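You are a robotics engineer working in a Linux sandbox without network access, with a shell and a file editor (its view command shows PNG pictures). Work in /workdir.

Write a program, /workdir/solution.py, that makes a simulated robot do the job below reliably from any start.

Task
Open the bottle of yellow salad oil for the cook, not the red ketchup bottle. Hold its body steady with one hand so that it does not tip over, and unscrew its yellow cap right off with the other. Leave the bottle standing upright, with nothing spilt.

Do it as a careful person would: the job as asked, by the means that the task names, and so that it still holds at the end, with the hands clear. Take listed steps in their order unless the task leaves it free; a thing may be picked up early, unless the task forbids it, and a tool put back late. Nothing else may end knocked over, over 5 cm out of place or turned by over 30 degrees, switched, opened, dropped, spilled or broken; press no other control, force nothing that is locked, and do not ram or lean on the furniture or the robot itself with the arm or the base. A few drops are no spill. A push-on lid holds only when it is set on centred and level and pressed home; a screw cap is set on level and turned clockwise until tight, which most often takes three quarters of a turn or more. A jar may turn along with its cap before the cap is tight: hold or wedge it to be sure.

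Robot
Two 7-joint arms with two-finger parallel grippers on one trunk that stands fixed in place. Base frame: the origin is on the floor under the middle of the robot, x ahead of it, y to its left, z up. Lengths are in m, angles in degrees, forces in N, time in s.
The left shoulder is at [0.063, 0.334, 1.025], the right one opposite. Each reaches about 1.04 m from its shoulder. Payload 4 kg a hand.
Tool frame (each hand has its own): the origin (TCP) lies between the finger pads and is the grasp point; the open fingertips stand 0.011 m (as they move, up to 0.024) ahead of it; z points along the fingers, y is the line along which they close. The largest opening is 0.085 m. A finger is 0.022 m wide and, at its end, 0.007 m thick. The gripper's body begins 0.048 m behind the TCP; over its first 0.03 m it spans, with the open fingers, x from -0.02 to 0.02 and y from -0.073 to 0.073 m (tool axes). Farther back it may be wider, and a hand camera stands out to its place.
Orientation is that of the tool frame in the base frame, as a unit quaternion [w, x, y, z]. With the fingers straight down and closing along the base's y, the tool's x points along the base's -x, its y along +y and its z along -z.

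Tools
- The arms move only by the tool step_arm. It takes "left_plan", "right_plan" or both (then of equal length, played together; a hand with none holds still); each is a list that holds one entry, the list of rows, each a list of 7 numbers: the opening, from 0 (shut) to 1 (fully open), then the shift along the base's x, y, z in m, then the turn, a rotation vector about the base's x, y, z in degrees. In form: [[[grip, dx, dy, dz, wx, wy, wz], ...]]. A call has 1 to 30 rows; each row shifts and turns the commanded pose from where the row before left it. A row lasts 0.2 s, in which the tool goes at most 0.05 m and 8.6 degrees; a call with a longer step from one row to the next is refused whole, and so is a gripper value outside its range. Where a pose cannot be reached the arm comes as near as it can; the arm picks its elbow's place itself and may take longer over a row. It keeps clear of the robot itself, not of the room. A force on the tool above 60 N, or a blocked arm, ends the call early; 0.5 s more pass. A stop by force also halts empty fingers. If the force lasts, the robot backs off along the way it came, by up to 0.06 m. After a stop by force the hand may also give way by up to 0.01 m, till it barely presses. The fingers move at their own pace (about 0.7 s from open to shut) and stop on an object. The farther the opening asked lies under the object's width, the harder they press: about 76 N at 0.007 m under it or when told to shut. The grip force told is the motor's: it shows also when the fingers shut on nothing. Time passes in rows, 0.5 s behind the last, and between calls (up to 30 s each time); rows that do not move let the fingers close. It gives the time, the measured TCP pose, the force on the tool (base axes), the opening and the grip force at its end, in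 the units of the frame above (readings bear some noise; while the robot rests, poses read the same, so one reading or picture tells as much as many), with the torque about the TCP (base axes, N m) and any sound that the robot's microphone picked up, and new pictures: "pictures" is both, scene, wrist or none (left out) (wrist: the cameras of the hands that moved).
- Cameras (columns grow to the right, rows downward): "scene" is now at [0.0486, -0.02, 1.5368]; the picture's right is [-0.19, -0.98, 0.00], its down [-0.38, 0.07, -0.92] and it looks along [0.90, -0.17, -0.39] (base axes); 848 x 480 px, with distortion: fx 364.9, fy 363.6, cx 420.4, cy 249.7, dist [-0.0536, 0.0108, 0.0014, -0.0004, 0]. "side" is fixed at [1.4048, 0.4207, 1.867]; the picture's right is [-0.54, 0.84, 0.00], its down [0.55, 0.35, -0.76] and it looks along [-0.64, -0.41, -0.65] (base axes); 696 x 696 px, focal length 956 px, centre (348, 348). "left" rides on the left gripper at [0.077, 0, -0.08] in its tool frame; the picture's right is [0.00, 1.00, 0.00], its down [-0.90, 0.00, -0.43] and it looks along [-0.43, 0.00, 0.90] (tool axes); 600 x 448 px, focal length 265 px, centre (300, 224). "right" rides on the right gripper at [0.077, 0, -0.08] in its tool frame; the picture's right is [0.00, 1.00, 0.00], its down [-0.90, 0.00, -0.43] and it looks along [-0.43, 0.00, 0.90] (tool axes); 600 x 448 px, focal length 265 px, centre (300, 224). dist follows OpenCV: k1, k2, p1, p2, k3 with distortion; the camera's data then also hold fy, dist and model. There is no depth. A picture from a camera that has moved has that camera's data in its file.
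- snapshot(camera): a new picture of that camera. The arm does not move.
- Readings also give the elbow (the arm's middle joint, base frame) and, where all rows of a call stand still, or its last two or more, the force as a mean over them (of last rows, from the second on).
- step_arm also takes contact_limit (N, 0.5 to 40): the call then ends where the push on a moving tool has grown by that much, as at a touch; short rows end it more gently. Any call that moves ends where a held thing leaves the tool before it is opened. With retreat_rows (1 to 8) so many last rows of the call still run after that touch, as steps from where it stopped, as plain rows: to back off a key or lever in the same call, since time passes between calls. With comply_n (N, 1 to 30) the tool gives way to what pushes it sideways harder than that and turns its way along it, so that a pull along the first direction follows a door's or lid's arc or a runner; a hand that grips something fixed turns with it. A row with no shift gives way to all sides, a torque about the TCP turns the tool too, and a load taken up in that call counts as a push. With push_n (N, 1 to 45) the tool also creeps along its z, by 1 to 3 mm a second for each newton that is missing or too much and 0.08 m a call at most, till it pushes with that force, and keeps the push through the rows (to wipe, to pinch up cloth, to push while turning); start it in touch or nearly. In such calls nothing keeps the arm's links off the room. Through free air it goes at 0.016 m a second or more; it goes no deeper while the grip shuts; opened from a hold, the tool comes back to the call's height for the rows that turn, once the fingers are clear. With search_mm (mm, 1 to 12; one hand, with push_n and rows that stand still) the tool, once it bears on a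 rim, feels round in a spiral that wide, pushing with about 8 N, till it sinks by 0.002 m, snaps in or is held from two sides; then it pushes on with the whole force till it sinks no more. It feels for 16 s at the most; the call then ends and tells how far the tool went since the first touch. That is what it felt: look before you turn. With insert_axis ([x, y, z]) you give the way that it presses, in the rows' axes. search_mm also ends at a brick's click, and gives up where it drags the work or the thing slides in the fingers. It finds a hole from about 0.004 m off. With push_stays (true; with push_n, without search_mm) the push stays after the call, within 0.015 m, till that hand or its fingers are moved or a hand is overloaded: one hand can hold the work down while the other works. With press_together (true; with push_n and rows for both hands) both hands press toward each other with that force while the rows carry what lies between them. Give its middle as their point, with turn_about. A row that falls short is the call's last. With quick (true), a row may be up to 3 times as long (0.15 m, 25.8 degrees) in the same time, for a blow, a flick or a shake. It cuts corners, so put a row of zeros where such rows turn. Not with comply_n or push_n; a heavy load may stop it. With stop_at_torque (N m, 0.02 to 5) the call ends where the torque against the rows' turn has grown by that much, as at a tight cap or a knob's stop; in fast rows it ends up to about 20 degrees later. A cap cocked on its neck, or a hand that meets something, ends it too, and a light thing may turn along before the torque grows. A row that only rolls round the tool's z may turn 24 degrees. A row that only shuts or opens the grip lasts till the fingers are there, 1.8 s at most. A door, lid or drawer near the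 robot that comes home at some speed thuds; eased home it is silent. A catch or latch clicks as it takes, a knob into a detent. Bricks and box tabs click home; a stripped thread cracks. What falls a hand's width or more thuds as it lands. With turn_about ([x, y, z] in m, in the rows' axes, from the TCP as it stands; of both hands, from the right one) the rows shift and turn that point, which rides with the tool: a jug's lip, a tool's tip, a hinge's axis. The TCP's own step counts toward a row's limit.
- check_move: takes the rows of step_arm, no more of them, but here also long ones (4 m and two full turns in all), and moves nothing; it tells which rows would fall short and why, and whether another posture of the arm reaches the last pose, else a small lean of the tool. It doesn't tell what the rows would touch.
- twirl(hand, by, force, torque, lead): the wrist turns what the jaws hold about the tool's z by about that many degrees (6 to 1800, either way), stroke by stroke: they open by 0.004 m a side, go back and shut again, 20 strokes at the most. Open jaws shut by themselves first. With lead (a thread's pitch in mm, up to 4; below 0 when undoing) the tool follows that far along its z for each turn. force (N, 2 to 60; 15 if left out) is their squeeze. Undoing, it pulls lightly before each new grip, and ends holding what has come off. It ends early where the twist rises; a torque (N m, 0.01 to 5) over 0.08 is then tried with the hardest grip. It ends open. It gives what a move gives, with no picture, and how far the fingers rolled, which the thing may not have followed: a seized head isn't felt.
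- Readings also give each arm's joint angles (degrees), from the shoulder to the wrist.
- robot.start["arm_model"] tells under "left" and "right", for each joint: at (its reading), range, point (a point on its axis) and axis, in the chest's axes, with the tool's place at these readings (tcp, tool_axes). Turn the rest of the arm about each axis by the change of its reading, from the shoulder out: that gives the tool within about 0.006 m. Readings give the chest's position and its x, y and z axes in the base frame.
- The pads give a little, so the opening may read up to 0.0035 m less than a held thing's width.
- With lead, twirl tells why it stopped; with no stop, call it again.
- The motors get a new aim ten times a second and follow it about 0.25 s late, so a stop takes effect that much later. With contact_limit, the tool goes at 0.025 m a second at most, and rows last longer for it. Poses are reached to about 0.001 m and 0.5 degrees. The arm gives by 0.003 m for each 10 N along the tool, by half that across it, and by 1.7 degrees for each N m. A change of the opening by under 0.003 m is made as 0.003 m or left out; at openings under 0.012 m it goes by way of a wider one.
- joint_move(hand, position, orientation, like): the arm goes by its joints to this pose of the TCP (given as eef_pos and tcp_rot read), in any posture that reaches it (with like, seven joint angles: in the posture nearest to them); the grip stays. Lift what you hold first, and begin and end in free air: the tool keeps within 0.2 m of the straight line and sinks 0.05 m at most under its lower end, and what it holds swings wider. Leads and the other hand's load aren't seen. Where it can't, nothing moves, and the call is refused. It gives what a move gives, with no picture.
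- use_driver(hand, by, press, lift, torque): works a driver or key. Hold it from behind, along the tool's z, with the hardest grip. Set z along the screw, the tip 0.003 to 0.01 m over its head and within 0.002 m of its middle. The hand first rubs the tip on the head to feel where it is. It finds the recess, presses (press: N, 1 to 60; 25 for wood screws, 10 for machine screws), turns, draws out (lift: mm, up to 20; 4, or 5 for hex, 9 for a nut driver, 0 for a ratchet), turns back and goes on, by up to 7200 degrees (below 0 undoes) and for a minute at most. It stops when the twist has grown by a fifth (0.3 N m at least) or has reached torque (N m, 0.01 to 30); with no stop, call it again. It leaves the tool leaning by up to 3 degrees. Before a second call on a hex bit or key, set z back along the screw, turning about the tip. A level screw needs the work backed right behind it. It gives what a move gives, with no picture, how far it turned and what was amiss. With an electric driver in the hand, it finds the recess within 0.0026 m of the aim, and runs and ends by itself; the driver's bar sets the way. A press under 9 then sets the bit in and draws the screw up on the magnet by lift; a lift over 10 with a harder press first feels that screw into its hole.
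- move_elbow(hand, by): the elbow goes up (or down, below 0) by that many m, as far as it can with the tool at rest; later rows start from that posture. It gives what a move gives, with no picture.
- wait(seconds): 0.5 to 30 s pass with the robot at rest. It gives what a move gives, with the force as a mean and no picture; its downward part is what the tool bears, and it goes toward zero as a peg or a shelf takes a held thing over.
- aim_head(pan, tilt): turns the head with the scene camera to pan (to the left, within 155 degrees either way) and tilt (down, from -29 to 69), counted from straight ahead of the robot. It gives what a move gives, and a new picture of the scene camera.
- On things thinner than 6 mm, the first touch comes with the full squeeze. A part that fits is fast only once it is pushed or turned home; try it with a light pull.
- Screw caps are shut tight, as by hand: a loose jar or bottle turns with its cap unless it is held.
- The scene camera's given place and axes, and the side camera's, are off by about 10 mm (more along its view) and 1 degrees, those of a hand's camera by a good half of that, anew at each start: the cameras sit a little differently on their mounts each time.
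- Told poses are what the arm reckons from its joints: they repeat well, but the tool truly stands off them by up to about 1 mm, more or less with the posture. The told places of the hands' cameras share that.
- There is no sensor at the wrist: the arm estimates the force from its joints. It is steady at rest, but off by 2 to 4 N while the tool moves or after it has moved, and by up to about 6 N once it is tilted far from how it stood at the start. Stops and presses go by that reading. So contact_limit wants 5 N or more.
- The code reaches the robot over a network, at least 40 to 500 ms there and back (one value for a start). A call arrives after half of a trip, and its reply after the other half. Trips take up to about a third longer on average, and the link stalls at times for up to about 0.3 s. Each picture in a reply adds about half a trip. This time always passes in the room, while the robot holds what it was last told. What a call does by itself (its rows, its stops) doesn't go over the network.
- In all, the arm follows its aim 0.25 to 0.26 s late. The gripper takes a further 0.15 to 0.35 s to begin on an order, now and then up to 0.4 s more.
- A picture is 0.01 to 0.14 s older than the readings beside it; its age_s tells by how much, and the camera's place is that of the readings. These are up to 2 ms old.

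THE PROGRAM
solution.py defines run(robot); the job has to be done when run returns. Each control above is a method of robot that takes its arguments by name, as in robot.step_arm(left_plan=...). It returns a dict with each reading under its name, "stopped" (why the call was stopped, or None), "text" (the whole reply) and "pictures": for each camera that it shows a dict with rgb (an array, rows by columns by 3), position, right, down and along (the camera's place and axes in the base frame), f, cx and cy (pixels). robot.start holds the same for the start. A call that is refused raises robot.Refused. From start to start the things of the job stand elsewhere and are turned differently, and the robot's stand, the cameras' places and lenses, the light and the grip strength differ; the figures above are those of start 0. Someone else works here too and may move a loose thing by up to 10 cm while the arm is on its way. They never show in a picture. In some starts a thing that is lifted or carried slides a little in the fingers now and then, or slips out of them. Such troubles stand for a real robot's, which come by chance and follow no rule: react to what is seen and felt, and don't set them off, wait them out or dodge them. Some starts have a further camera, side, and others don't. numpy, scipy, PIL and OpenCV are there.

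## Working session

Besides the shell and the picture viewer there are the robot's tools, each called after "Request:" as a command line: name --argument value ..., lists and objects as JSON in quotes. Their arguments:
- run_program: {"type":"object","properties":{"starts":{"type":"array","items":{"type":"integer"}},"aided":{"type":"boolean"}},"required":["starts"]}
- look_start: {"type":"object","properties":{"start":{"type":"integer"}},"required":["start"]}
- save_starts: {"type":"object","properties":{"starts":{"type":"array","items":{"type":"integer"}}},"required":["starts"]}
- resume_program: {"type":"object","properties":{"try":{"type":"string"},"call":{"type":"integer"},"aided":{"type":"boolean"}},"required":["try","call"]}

Start 0 reads:
t: 0.0
left_eef_pos: [0.3673, 0.0816, 1.1892]
left_tcp_rot: [0.0, 0.0, 1.0, 0.0]
left_ft_force: [0.0, 0.0, 0.0]
left_torque: [0.0, 0.0, 0.0]
left_opening: 0.0853
left_grasp_force: 0.0
left_joint angles: [38.3, 11.9, -0.6, 66.7, 0.1, 101.4, 141.2]
left_elbow: [0.1311, 0.28, 1.437]
right_eef_pos: [0.3303, -0.1793, 1.1888]
right_tcp_rot: [0.0, 0.0, 1.0, 0.0]
right_ft_force: [0.0, 0.0, 0.0]
right_torque: [0.0, 0.0, 0.0]
right_opening: 0.0853
right_grasp_force: 0.1
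right_joint angles: [28.5, 0.0, -0.3, 80.3, 0.0, 99.7, 151.2]
right_elbow: [0.062, -0.335, 1.4458]
chest position: [-0.0, -0.0, 1.0248]
chest axes: [[1.0, -0.0004, 0.0], [0.0004, 1.0, 0.0], [0.0, 0.0, 1.0]]
head pan, tilt: [-10.8, 23.0]
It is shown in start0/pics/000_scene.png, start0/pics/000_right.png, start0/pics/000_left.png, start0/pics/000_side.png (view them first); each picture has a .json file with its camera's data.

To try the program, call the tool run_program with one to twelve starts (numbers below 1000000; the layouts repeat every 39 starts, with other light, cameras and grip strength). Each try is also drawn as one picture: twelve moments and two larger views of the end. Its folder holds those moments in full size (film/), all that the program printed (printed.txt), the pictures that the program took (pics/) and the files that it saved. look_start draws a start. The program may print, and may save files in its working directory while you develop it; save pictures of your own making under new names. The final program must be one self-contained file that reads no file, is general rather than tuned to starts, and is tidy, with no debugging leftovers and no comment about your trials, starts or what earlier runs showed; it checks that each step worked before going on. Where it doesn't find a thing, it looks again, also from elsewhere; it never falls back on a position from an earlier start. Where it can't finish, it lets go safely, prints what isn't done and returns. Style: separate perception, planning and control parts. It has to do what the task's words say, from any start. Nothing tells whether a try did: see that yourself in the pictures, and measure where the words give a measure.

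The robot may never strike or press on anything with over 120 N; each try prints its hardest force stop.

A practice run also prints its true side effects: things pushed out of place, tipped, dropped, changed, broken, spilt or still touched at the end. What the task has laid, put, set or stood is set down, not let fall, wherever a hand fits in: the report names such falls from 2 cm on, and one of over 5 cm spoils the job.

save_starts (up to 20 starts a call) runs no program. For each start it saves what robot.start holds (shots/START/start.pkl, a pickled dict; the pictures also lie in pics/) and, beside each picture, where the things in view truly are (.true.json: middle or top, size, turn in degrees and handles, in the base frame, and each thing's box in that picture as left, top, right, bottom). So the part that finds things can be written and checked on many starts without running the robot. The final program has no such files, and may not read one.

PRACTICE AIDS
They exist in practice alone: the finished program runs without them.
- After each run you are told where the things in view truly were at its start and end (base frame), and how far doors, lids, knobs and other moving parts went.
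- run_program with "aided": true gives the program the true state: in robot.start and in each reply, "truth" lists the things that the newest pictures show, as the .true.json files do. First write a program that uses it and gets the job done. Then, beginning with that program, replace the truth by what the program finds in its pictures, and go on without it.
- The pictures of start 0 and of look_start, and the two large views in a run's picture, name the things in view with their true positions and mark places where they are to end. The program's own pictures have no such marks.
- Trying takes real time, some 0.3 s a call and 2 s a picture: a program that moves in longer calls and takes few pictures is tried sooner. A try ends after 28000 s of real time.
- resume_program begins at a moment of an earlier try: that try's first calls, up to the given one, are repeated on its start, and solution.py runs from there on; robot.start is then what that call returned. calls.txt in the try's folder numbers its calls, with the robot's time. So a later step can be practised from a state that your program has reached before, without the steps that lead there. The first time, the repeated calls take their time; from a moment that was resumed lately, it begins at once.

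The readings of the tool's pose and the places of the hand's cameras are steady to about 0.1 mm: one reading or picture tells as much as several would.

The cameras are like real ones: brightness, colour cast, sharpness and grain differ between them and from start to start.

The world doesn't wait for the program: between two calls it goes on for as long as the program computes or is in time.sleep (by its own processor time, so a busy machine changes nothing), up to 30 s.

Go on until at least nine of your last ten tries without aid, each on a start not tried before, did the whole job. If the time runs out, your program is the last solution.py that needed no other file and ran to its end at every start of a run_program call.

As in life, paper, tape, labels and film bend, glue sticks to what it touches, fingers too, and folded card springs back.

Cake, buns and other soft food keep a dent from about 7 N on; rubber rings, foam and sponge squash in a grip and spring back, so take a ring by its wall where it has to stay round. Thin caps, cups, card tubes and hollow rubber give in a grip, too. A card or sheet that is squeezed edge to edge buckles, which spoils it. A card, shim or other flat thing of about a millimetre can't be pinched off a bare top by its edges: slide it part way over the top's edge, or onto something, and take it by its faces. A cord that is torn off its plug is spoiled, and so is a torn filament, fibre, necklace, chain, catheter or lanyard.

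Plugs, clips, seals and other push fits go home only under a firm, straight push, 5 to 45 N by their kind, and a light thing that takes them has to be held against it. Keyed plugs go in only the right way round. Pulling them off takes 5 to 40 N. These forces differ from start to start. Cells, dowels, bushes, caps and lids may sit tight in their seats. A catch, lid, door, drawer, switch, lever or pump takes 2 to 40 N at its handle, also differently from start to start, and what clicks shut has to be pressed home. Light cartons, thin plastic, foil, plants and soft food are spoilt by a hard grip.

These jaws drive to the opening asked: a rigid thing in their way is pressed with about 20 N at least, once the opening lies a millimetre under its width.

```bash
cd /workdir; ls -laR . | head -50; cat start0/pics/*.json; nproc; python3 -c "import cv2, numpy, scipy; print(cv2.__version__, numpy.__version__, scipy.__version__)"
```

```text
.:
total 16
drwxr-xr-x  4 agent agent 4096 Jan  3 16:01 .
drwxr-xr-x 22 root  root  4096 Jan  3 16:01 ..
drwxr-xr-x  2 agent agent 4096 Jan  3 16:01 pics
drwxr-xr-x  3 agent agent 4096 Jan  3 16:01 start0

./pics:
total 8
drwxr-xr-x 2 agent agent 4096 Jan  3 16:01 .
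drwxr-xr-x 4 agent agent 4096 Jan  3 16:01 ..

./start0:
total 12
drwxr-xr-x 3 agent agent 4096 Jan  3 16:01 .
drwxr-xr-x 4 agent agent 4096 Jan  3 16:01 ..
drwxr-xr-x 2 agent agent 4096 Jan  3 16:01 pics

./start0/pics:
total 1992
drwxr-xr-x 2 agent agent   4096 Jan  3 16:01 .
drwxr-xr-x 3 agent agent   4096 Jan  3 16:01 ..
-rw-r--r-- 1 agent agent    195 Jan  1  1970 000_left.json
-rw-r--r-- 1 agent agent 358331 Jan  1  1970 000_left.png
-rw-r--r-- 1 agent agent    198 Jan  1  1970 000_right.json
-rw-r--r-- 1 agent agent 316036 Jan  1  1970 000_right.png
-rw-r--r-- 1 agent agent    277 Jan  1  1970 000_scene.json
-rw-r--r-- 1 agent agent 621260 Jan  1  1970 000_scene.png
-rw-r--r-- 1 agent agent    196 Jan  1  1970 000_side.json
-rw-r--r-- 1 agent agent 712418 Jan  1  1970 000_side.png
{"position": [0.2895, 0.0815, 1.2694], "right": [0.0015, 1.0, -0.0013], "down": [0.9019, -0.0008, 0.432], "along": [0.432, -0.0019, -0.9019], "f": 265.3, "cx": 300.0, "cy": 224.0, "age_s": 0.043}{"position": [0.2538, -0.1791, 1.2687], "right": [0.0004, 1.0, -0.0008], "down": [0.9021, -0.0001, 0.4315], "along": [0.4315, -0.0009, -0.9021], "f": 265.3, "cx": 300.0, "cy": 224.0, "age_s": 0.048}{"position": [0.0486, -0.02, 1.5368], "right": [-0.1883, -0.9821, 0.0], "down": [-0.3833, 0.0735, -0.9207], "along": [0.9042, -0.1734, -0.3903], "f": 364.9, "cx": 420.4, "cy": 249.7, "fy": 363.6, "dist": [-0.0536, 0.0108, 0.0014, -0.0004, 0], "model": "radial", "age_s": 0.043}{"position": [1.4048, 0.4207, 1.867], "right": [-0.5357, 0.8444, 0.0], "down": [0.5453, 0.346, -0.7635], "along": [-0.6447, -0.4091, -0.6458], "f": 956.1, "cx": 348.0, "cy": 348.0, "age_s": 0.075}2
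4.12.0 2.3.5 1.16.1
```

View /workdir/start0/pics/000_scene.png

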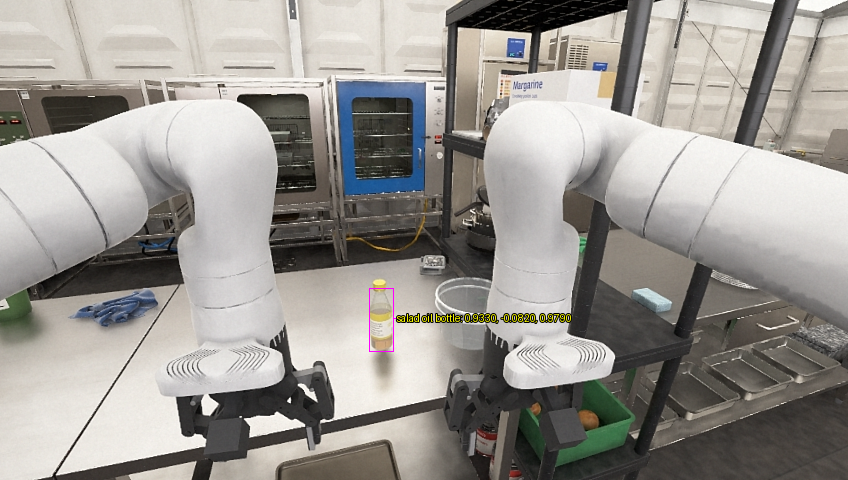

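View /workdir/start0/pics/000_side.png

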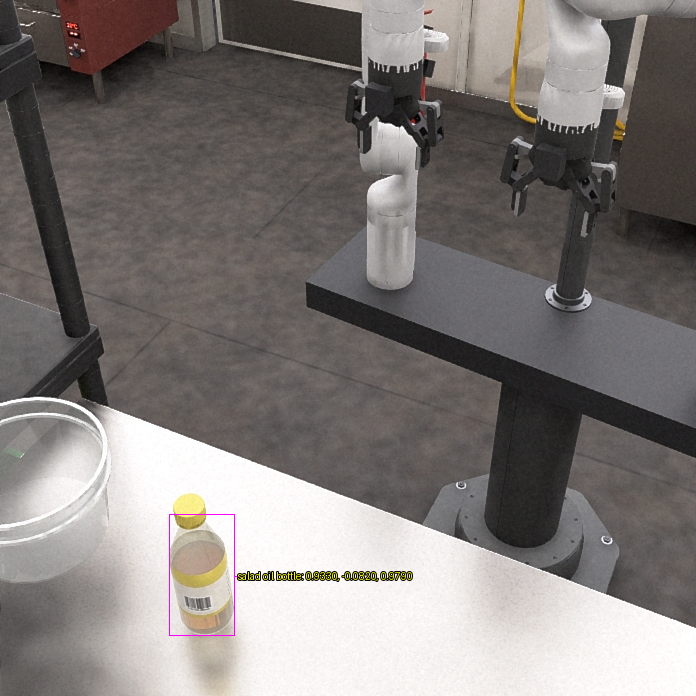

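View /workdir/start0/pics/000_left.png

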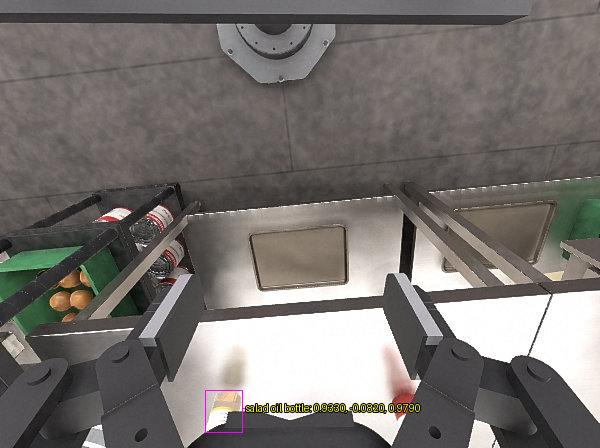

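View /workdir/start0/pics/000_right.png

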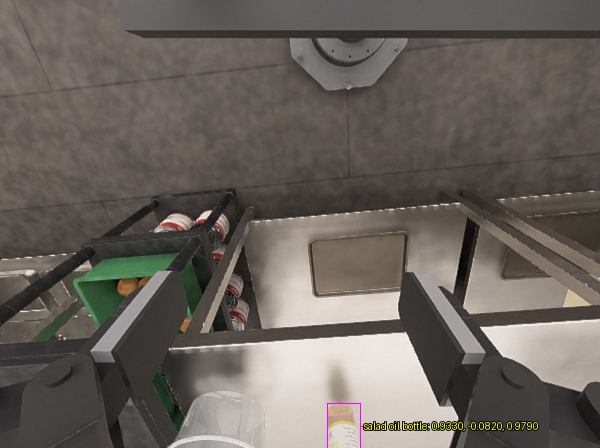

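Request:
save_starts --starts '[0,1,2,3,4,5,6,7,8,9,10,11,12,13,14,15,16,17,18,19]'

```text
shots/0: start.pkl, pics/000_scene.true.json, pics/000_right.true.json, pics/000_left.true.json, pics/000_side.true.json
shots/1: start.pkl, pics/000_scene.true.json, pics/000_right.true.json, pics/000_left.true.json, pics/000_side.true.json
shots/2: start.pkl, pics/000_scene.true.json, pics/000_right.true.json, pics/000_left.true.json, pics/000_side.true.json
shots/3: start.pkl, pics/000_scene.true.json, pics/000_right.true.json, pics/000_left.true.json, pics/000_side.true.json
shots/4: start.pkl, pics/000_scene.true.json, pics/000_right.true.json, pics/000_left.true.json, pics/000_side.true.json
shots/5: start.pkl, pics/000_scene.true.json, pics/000_right.true.json, pics/000_left.true.json, pics/000_side.true.json
shots/6: start.pkl, pics/000_scene.true.json, pics/000_right.true.json, pics/000_left.true.json, pics/000_side.true.json
shots/7: start.pkl, pics/000_scene.true.json, pics/000_right.true.json, pics/000_left.true.json, pics/000_side.true.json
shots/8: start.pkl, pics/000_scene.true.json, pics/000_right.true.json, pics/000_left.true.json, pics/000_side.true.json
shots/9: start.pkl, pics/000_scene.true.json, pics/000_right.true.json, pics/000_left.true.json, pics/000_side.true.json
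shots/10: start.pkl, pics/000_scene.true.json, pics/000_right.true.json, pics/000_left.true.json, pics/000_side.true.json
shots/11: start.pkl, pics/000_scene.true.json, pics/000_right.true.json, pics/000_left.true.json, pics/000_side.true.json
shots/12: start.pkl, pics/000_scene.true.json, pics/000_right.true.json, pics/000_left.true.json, pics/000_side.true.json
shots/13: start.pkl, pics/000_scene.true.json, pics/000_right.true.json, pics/000_left.true.json, pics/000_side.true.json
shots/14: start.pkl, pics/000_scene.true.json, pics/000_right.true.json, pics/000_left.true.json, pics/000_side.true.json
shots/15: start.pkl, pics/000_scene.true.json, pics/000_right.true.json, pics/000_left.true.json, pics/000_side.true.json
shots/16: start.pkl, pics/000_scene.true.json, pics/000_right.true.json, pics/000_left.true.json, pics/000_side.true.json
shots/17: start.pkl, pics/000_scene.true.json, pics/000_right.true.json, pics/000_left.true.json, pics/000_side.true.json
shots/18: start.pkl, pics/000_scene.true.json, pics/000_right.true.json, pics/000_left.true.json, pics/000_side.true.json
shots/19: start.pkl, pics/000_scene.true.json, pics/000_right.true.json, pics/000_left.true.json, pics/000_side.true.json
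```

```bash
cd /workdir; ls shots/0 shots/0/pics; cat shots/0/pics/*.true.json; python3 -c "
import pickle
s=pickle.load(open('shots/0/start.pkl','rb'))
for k,v in s.items():
    if k=='pictures':
        for c,p in v.items(): print(c,{a:(b if a!='rgb' else b.shape) for a,b in p.items()})
    else: print(k,repr(v))
"
```

```text
shots/0:
pics
start.pkl

shots/0/pics:
000_left.json
000_left.png
000_left.true.json
000_right.json
000_right.png
000_right.true.json
000_scene.json
000_scene.png
000_scene.true.json
000_side.json
000_side.png
000_side.true.json
{"time_s": 0.0, "things": [{"name": "salad oil bottle", "centre": [0.933, -0.082, 0.979], "size": [0.064, 0.064, 0.198], "yaw": 0.0, "tilt": 0, "foot_top_z": [0.88, 1.078], "box": [205, 390, 242, 432]}]}{"time_s": 0.0, "things": [{"name": "salad oil bottle", "centre": [0.933, -0.082, 0.979], "size": [0.064, 0.064, 0.198], "yaw": 0.0, "tilt": 0, "foot_top_z": [0.88, 1.078], "box": [327, 403, 360, 448]}]}{"time_s": 0.0, "things": [{"name": "salad oil bottle", "centre": [0.933, -0.082, 0.979], "size": [0.064, 0.064, 0.198], "yaw": 0.0, "tilt": 0, "foot_top_z": [0.88, 1.078], "box": [369, 288, 393, 351]}]}{"time_s": 0.0, "things": [{"name": "salad oil bottle", "centre": [0.933, -0.082, 0.979], "size": [0.064, 0.064, 0.198], "yaw": 0.0, "tilt": 0, "foot_top_z": [0.88, 1.078], "box": [169, 514, 234, 635]}]}stopped None
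text 't: 0.0\nleft_eef_pos: [0.3673, 0.0816, 1.1892]\nleft_tcp_rot: [0.0, 0.0, 1.0, 0.0]\nleft_ft_force: [0.0, 0.0, 0.0]\nleft_torque: [0.0, 0.0, 0.0]\nleft_opening: 0.0853\nleft_grasp_force: 0.0\nleft_joint angles: [38.3, 11.9, -0.6, 66.7, 0.1, 101.4, 141.2]\nleft_elbow: [0.1311, 0.28, 1.437]\nright_eef_pos: [0.3303, -0.1793, 1.1888]\nright_tcp_rot: [0.0, 0.0, 1.0, 0.0]\nright_ft_force: [0.0, 0.0, 0.0]\nright_torque: [0.0, 0.0, 0.0]\nright_opening: 0.0853\nright_grasp_force: 0.1\nright_joint angles: [28.5, 0.0, -0.3, 80.3, 0.0, 99.7, 151.2]\nright_elbow: [0.062, -0.335, 1.4458]\nchest position: [-0.0, -0.0, 1.0248]\nchest axes: [[1.0, -0.0004, 0.0], [0.0004, 1.0, 0.0], [0.0, 0.0, 1.0]]\nhead pan, tilt: [-10.8, 23.0]'
t 0.0
left_eef_pos [0.3673, 0.0816, 1.1892]
left_tcp_rot [0.0, 0.0, 1.0, 0.0]
left_ft_force [0.0, 0.0, 0.0]
left_torque [0.0, 0.0, 0.0]
left_opening 0.0853
left_grasp_force 0.0
left_joint angles [38.3, 11.9, -0.6, 66.7, 0.1, 101.4, 141.2]
left_elbow [0.1311, 0.28, 1.437]
right_eef_pos [0.3303, -0.1793, 1.1888]
right_tcp_rot [0.0, 0.0, 1.0, 0.0]
right_ft_force [0.0, 0.0, 0.0]
right_torque [0.0, 0.0, 0.0]
right_opening 0.0853
right_grasp_force 0.1
right_joint angles [28.5, 0.0, -0.3, 80.3, 0.0, 99.7, 151.2]
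right_elbow [0.062, -0.335, 1.4458]
chest position [-0.0, -0.0, 1.0248]
chest axes [[1.0, -0.0004, 0.0], [0.0004, 1.0, 0.0], [0.0, 0.0, 1.0]]
head pan, tilt [-10.8, 23.0]
scene {'position': array([ 0.0486, -0.02  ,  1.5368]), 'right': array([-0.1883, -0.9821,  0.    ]), 'down': array([-0.3833,  0.0735, -0.9207]), 'along': array([ 0.9042, -0.1734, -0.3903]), 'f': 364.9, 'cx': 420.4, 'cy': 249.7, 'fy': 363.6, 'dist': array([-0.0536,  0.0108,  0.0014, -0.0004,  0.    ]), 'model': 'radial', 'age_s': 0.043, 'rgb': (480, 848, 3)}
right {'position': array([ 0.2538, -0.1791,  1.2687]), 'right': array([ 4.e-04,  1.e+00, -8.e-04]), 'down': array([ 9.021e-01, -1.000e-04,  4.315e-01]), 'along': array([ 4.315e-01, -9.000e-04, -9.021e-01]), 'f': 265.3, 'cx': 300.0, 'cy': 224.0, 'age_s': 0.048, 'rgb': (448, 600, 3)}
left {'position': array([0.2895, 0.0815, 1.2694]), 'right': array([ 0.0015,  1.    , -0.0013]), 'down': array([ 9.019e-01, -8.000e-04,  4.320e-01]), 'along': array([ 0.432 , -0.0019, -0.9019]), 'f': 265.3, 'cx': 300.0, 'cy': 224.0, 'age_s': 0.043, 'rgb': (448, 600, 3)}
side {'position': array([1.4048, 0.4207, 1.867 ]), 'right': array([-0.5357,  0.8444,  0.    ]), 'down': array([ 0.5453,  0.346 , -0.7635]), 'along': array([-0.6447, -0.4091, -0.6458]), 'f': 956.1, 'cx': 348.0, 'cy': 348.0, 'age_s': 0.075, 'rgb': (696, 696, 3)}
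arm_model {'left': {'at': [38.31, 11.89, -0.55, 66.72, 0.1, 101.36, 141.18], 'range': [[-175.0, 175.0], [-126.0, 126.0], [-175.0, 175.0], [2.0, 145.0], [-175.0, 175.0], [-117.0, 117.0], [-175.0, 175.0]], 'point': [[0.06, 0.33, -0.1284], [0.0633, 0.3342, 0.0], [0.1013, 0.3123, 0.2059], [0.1313, 0.2805, 0.4117], [0.2865, 0.1474, 0.4529], [0.3673, 0.0822, 0.4738], [0.3672, 0.0819, 0.3064]], 'axis': [[0.0, 0.0, -1.0], [0.62, 0.7846, 0.0], [0.1617, -0.1278, 0.9785], [0.6273, 0.7788, -0.002], [0.7637, -0.6147, 0.1975], [0.6271, 0.779, -0.0003], [0.0003, -0.0006, -1.0]], 'slides': [False, False, False, False, False, False, False], 'tcp': [0.3673, 0.0818, 0.1643], 'tool_axes': [[-1.0, 0.0002, -0.0003], [0.0002, 1.0, -0.0006], [0.0003, -0.0006, -1.0]]}, 'right': {'at': [28.53, 0.01, -0.34, 80.32, -0.01, 99.7, 151.15], 'range': [[-175.0, 175.0], [-126.0, 126.0], [-175.0, 175.0], [2.0, 145.0], [-175.0, 175.0], [-117.0, 117.0], [-175.0, 175.0]], 'point': [[0.06, -0.33, -0.1284], [0.0626, -0.3347, 0.0], [0.0657, -0.3403, 0.2104], [0.0626, -0.3347, 0.4208], [0.2395, -0.2299, 0.4558], [0.3308, -0.1793, 0.4736], [0.3307, -0.1792, 0.3061]], 'axis': [[0.0, 0.0, 1.0], [-0.4776, 0.8786, 0.0], [-0.0002, -0.0001, -1.0], [-0.4828, 0.8757, 0.0], [-0.8633, -0.4759, -0.168], [-0.4828, 0.8757, 0.0001], [0.0005, 0.0001, 1.0]], 'slides': [False, False, False, False, False, False, False], 'tcp': [0.3306, -0.1792, 0.1641], 'tool_axes': [[-1.0, -0.0004, 0.0005], [-0.0004, 1.0, -0.0001], [-0.0005, -0.0001, -1.0]]}}
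```

```bash
cd /workdir; cat > ov.py <<'E'
import pickle,json,glob,sys,numpy as np,cv2
rng=range(int(sys.argv[1]),int(sys.argv[2]))
ims=[]
for i in rng:
    s=pickle.load(open(f'shots/{i}/start.pkl','rb'))
    th={}
    for f in glob.glob(f'shots/{i}/pics/*.true.json'):
        for t in json.load(open(f))['things']: th[t['name']]=t
    print(i,list(s['pictures']),s['head pan, tilt'],s['left_eef_pos'],s['right_eef_pos'],s['chest position'],s['pictures']['scene']['position'])
    for t in th.values(): print('     ',{k:v for k,v in t.items() if k!='box'})
    im=s['pictures']['scene']['rgb'][:,:,::-1].copy()
    cv2.putText(im,str(i),(10,30),0,1,(0,0,255),2)
    ims.append(im)
for k in range(0,len(ims),6):
    g=ims[k:k+6]
    while len(g)<6: g.append(np.zeros_like(ims[0]))
    cv2.imwrite(f'/tmp/ov{k//6}.png',np.vstack([np.hstack(g[j:j+2]) for j in (0,2,4)]))
E
python3 ov.py 0 20
```

```text
0 ['scene', 'right', 'left', 'side'] [-10.8, 23.0] [0.3673, 0.0816, 1.1892] [0.3303, -0.1793, 1.1888] [-0.0, -0.0, 1.0248] [ 0.0486 -0.02    1.5368]
      {'name': 'salad oil bottle', 'centre': [0.933, -0.082, 0.979], 'size': [0.064, 0.064, 0.198], 'yaw': 0.0, 'tilt': 0, 'foot_top_z': [0.88, 1.078]}
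1 ['scene', 'right', 'left', 'side'] [-0.6, 27.4] [0.4591, 0.0327, 1.1889] [0.389, -0.2445, 1.1887] [-0.0, 0.0001, 1.0248] [ 6.2200e-02 -1.2000e-03  1.5216e+00]
      {'name': 'salad oil bottle', 'centre': [0.913, -0.213, 0.979], 'size': [0.064, 0.064, 0.198], 'yaw': -85.0, 'tilt': 0, 'foot_top_z': [0.88, 1.078]}
2 ['scene', 'right', 'left', 'side'] [-16.9, 26.5] [0.3475, 0.145, 1.1889] [0.3596, -0.1108, 1.2259] [0.0, -0.0001, 1.0248] [ 0.0447 -0.0305  1.5303]
      {'name': 'salad oil bottle', 'centre': [0.903, 0.035, 0.979], 'size': [0.064, 0.064, 0.198], 'yaw': 171.0, 'tilt': 0, 'foot_top_z': [0.88, 1.078]}
3 ['scene', 'right', 'left', 'side'] [23.4, 29.5] [0.3623, 0.2832, 1.1892] [0.4587, -0.0298, 1.1891] [-0.0002, 0.0002, 1.0249] [0.0392 0.0411 1.5247]
      {'name': 'salad oil bottle', 'centre': [0.84, 0.228, 0.979], 'size': [0.064, 0.064, 0.198], 'yaw': 72.0, 'tilt': 0, 'foot_top_z': [0.88, 1.078]}
4 ['scene', 'right', 'left', 'side'] [8.3, 33.8] [0.3465, 0.1465, 1.1887] [0.3259, -0.1873, 1.2111] [0.0, 0.0001, 1.0246] [0.0442 0.0147 1.5171]
      {'name': 'salad oil bottle', 'centre': [0.748, -0.034, 0.979], 'size': [0.064, 0.064, 0.198], 'yaw': 133.0, 'tilt': 0, 'foot_top_z': [0.88, 1.078]}
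5 ['scene', 'right', 'left', 'side'] [-32.5, 44.4] [0.3708, 0.0637, 1.1892] [0.3411, -0.3084, 1.189] [-0.0, 0.0001, 1.0249] [ 0.022  -0.0498  1.4992]
      {'name': 'salad oil bottle', 'centre': [0.723, -0.214, 0.979], 'size': [0.064, 0.064, 0.198], 'yaw': -129.0, 'tilt': 0, 'foot_top_z': [0.88, 1.078]}
      {'name': 'lid', 'centre': [0.723, -0.214, 1.073], 'size': [0.034, 0.034, 0.016], 'yaw': -129.0, 'tilt': 0, 'foot_top_z': [1.065, 1.081]}
6 ['scene', 'right', 'left', 'side'] [-11.1, 24.7] [0.3625, 0.1003, 1.189] [0.3503, -0.1396, 1.189] [0.0, -0.0001, 1.0249] [ 0.0479 -0.0205  1.5337]
      {'name': 'salad oil bottle', 'centre': [0.904, -0.033, 0.979], 'size': [0.064, 0.064, 0.198], 'yaw': 171.0, 'tilt': 0, 'foot_top_z': [0.88, 1.078]}
7 ['scene', 'right', 'left', 'side'] [-0.2, 41.5] [0.3409, 0.1595, 1.189] [0.3402, -0.1606, 1.1889] [0.0, 0.0, 1.0246] [ 3.930e-02 -3.000e-04  1.504e+00]
      {'name': 'salad oil bottle', 'centre': [0.91, -0.006, 0.979], 'size': [0.064, 0.064, 0.198], 'yaw': -76.0, 'tilt': 0, 'foot_top_z': [0.88, 1.078]}
8 ['scene', 'right', 'left', 'side'] [-10.5, 39.9] [0.3202, 0.1983, 1.2284] [0.3664, -0.0836, 1.1889] [-0.0, 0.0001, 1.0249] [ 0.039  -0.0176  1.5065]
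      {'name': 'salad oil bottle', 'centre': [0.949, 0.115, 0.979], 'size': [0.064, 0.064, 0.198], 'yaw': -109.0, 'tilt': 0, 'foot_top_z': [0.88, 1.078]}
9 ['scene', 'right', 'left', 'side'] [-16.7, 22.0] [0.3707, 0.0612, 1.1891] [0.3782, -0.2613, 1.1896] [0.0, -0.0, 1.0248] [ 0.0463 -0.0307  1.5387]
      {'name': 'salad oil bottle', 'centre': [0.918, -0.22, 0.979], 'size': [0.064, 0.064, 0.198], 'yaw': 136.0, 'tilt': 0, 'foot_top_z': [0.88, 1.078]}
10 ['scene', 'right', 'left', 'side'] [-20.5, 25.3] [0.4582, 0.036, 1.1892] [0.3231, -0.191, 1.1887] [-0.0, -0.0001, 1.0247] [ 0.043  -0.037   1.5325]
      {'name': 'salad oil bottle', 'centre': [0.78, -0.184, 0.979], 'size': [0.064, 0.064, 0.198], 'yaw': -123.0, 'tilt': 0, 'foot_top_z': [0.88, 1.078]}
      {'name': 'lid', 'centre': [0.78, -0.184, 1.073], 'size': [0.034, 0.034, 0.016], 'yaw': -123.0, 'tilt': 0, 'foot_top_z': [1.065, 1.081]}
11 ['scene', 'right', 'left', 'side'] [-18.3, 41.9] [0.374, 0.0406, 1.242] [0.2764, -0.2548, 1.2488] [0.0002, -0.0001, 1.0248] [ 0.0341 -0.0298  1.5033]
      {'name': 'salad oil bottle', 'centre': [0.767, -0.297, 0.979], 'size': [0.064, 0.064, 0.198], 'yaw': 78.0, 'tilt': 0, 'foot_top_z': [0.88, 1.078]}
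12 ['scene', 'right', 'left', 'side'] [-15.0, 23.3] [0.459, 0.0294, 1.189] [0.3347, -0.4276, 1.1893] [-0.0, 0.0002, 1.0249] [ 0.0467 -0.0276  1.5362]
      {'name': 'salad oil bottle', 'centre': [0.785, -0.356, 0.979], 'size': [0.064, 0.064, 0.198], 'yaw': 2.0, 'tilt': 0, 'foot_top_z': [0.88, 1.078]}
13 ['scene', 'right', 'left', 'side'] [-3.9, 30.4] [0.358, 0.1169, 1.189] [0.3373, -0.1663, 1.2308] [-0.0, 0.0001, 1.0249] [ 0.0471 -0.007   1.5233]
      {'name': 'salad oil bottle', 'centre': [0.807, -0.038, 0.979], 'size': [0.064, 0.064, 0.198], 'yaw': 167.0, 'tilt': 0, 'foot_top_z': [0.88, 1.078]}
14 ['scene', 'right', 'left', 'side'] [6.1, 47.9] [0.3513, 0.1346, 1.189] [0.3332, -0.1748, 1.1896] [-0.0001, -0.0, 1.0248] [0.0326 0.0094 1.4936]
      {'name': 'salad oil bottle', 'centre': [0.689, -0.072, 0.979], 'size': [0.064, 0.064, 0.198], 'yaw': 84.0, 'tilt': 0, 'foot_top_z': [0.88, 1.078]}
      {'name': 'lid', 'centre': [0.689, -0.072, 1.073], 'size': [0.034, 0.034, 0.016], 'yaw': 84.0, 'tilt': 0, 'foot_top_z': [1.065, 1.081]}
15 ['scene', 'right', 'left', 'side'] [-1.5, 34.7] [0.3608, 0.1071, 1.1893] [0.388, -0.2479, 1.1888] [0.0001, 0.0001, 1.0248] [ 0.0446 -0.0027  1.5156]
      {'name': 'salad oil bottle', 'centre': [0.847, -0.066, 0.979], 'size': [0.064, 0.064, 0.198], 'yaw': 107.0, 'tilt': 0, 'foot_top_z': [0.88, 1.078]}
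16 ['scene', 'right', 'left', 'side'] [-46.3, 25.9] [0.3762, -0.0098, 1.2365] [0.3025, -0.3466, 1.2341] [-0.0001, 0.0, 1.0249] [ 0.0169 -0.0762  1.5314]
      {'name': 'salad oil bottle', 'centre': [0.735, -0.369, 0.979], 'size': [0.064, 0.064, 0.198], 'yaw': 73.0, 'tilt': 0, 'foot_top_z': [0.88, 1.078]}
17 ['scene', 'right', 'left', 'side'] [-16.7, 33.0] [0.3235, 0.1908, 1.1891] [0.353, -0.1296, 1.1891] [0.0001, 0.0, 1.0249] [ 0.0414 -0.0293  1.5185]
      {'name': 'salad oil bottle', 'centre': [0.851, 0.042, 0.979], 'size': [0.064, 0.064, 0.198], 'yaw': 23.0, 'tilt': 0, 'foot_top_z': [0.88, 1.078]}
18 ['scene', 'right', 'left', 'side'] [15.0, 28.3] [0.3496, 0.1397, 1.1892] [0.3473, -0.1448, 1.2269] [-0.0001, -0.0001, 1.0247] [0.0449 0.027  1.527 ]
      {'name': 'salad oil bottle', 'centre': [0.883, -0.001, 0.979], 'size': [0.064, 0.064, 0.198], 'yaw': -82.0, 'tilt': 0, 'foot_top_z': [0.88, 1.078]}
19 ['scene', 'right', 'left', 'side'] [26.9, 25.5] [0.3248, 0.1911, 1.1894] [0.3713, -0.0605, 1.1888] [0.0001, 0.0, 1.0249] [0.0381 0.0479 1.5321]
      {'name': 'salad oil bottle', 'centre': [0.904, 0.149, 0.979], 'size': [0.064, 0.064, 0.198], 'yaw': -132.0, 'tilt': 0, 'foot_top_z': [0.88, 1.078]}
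```

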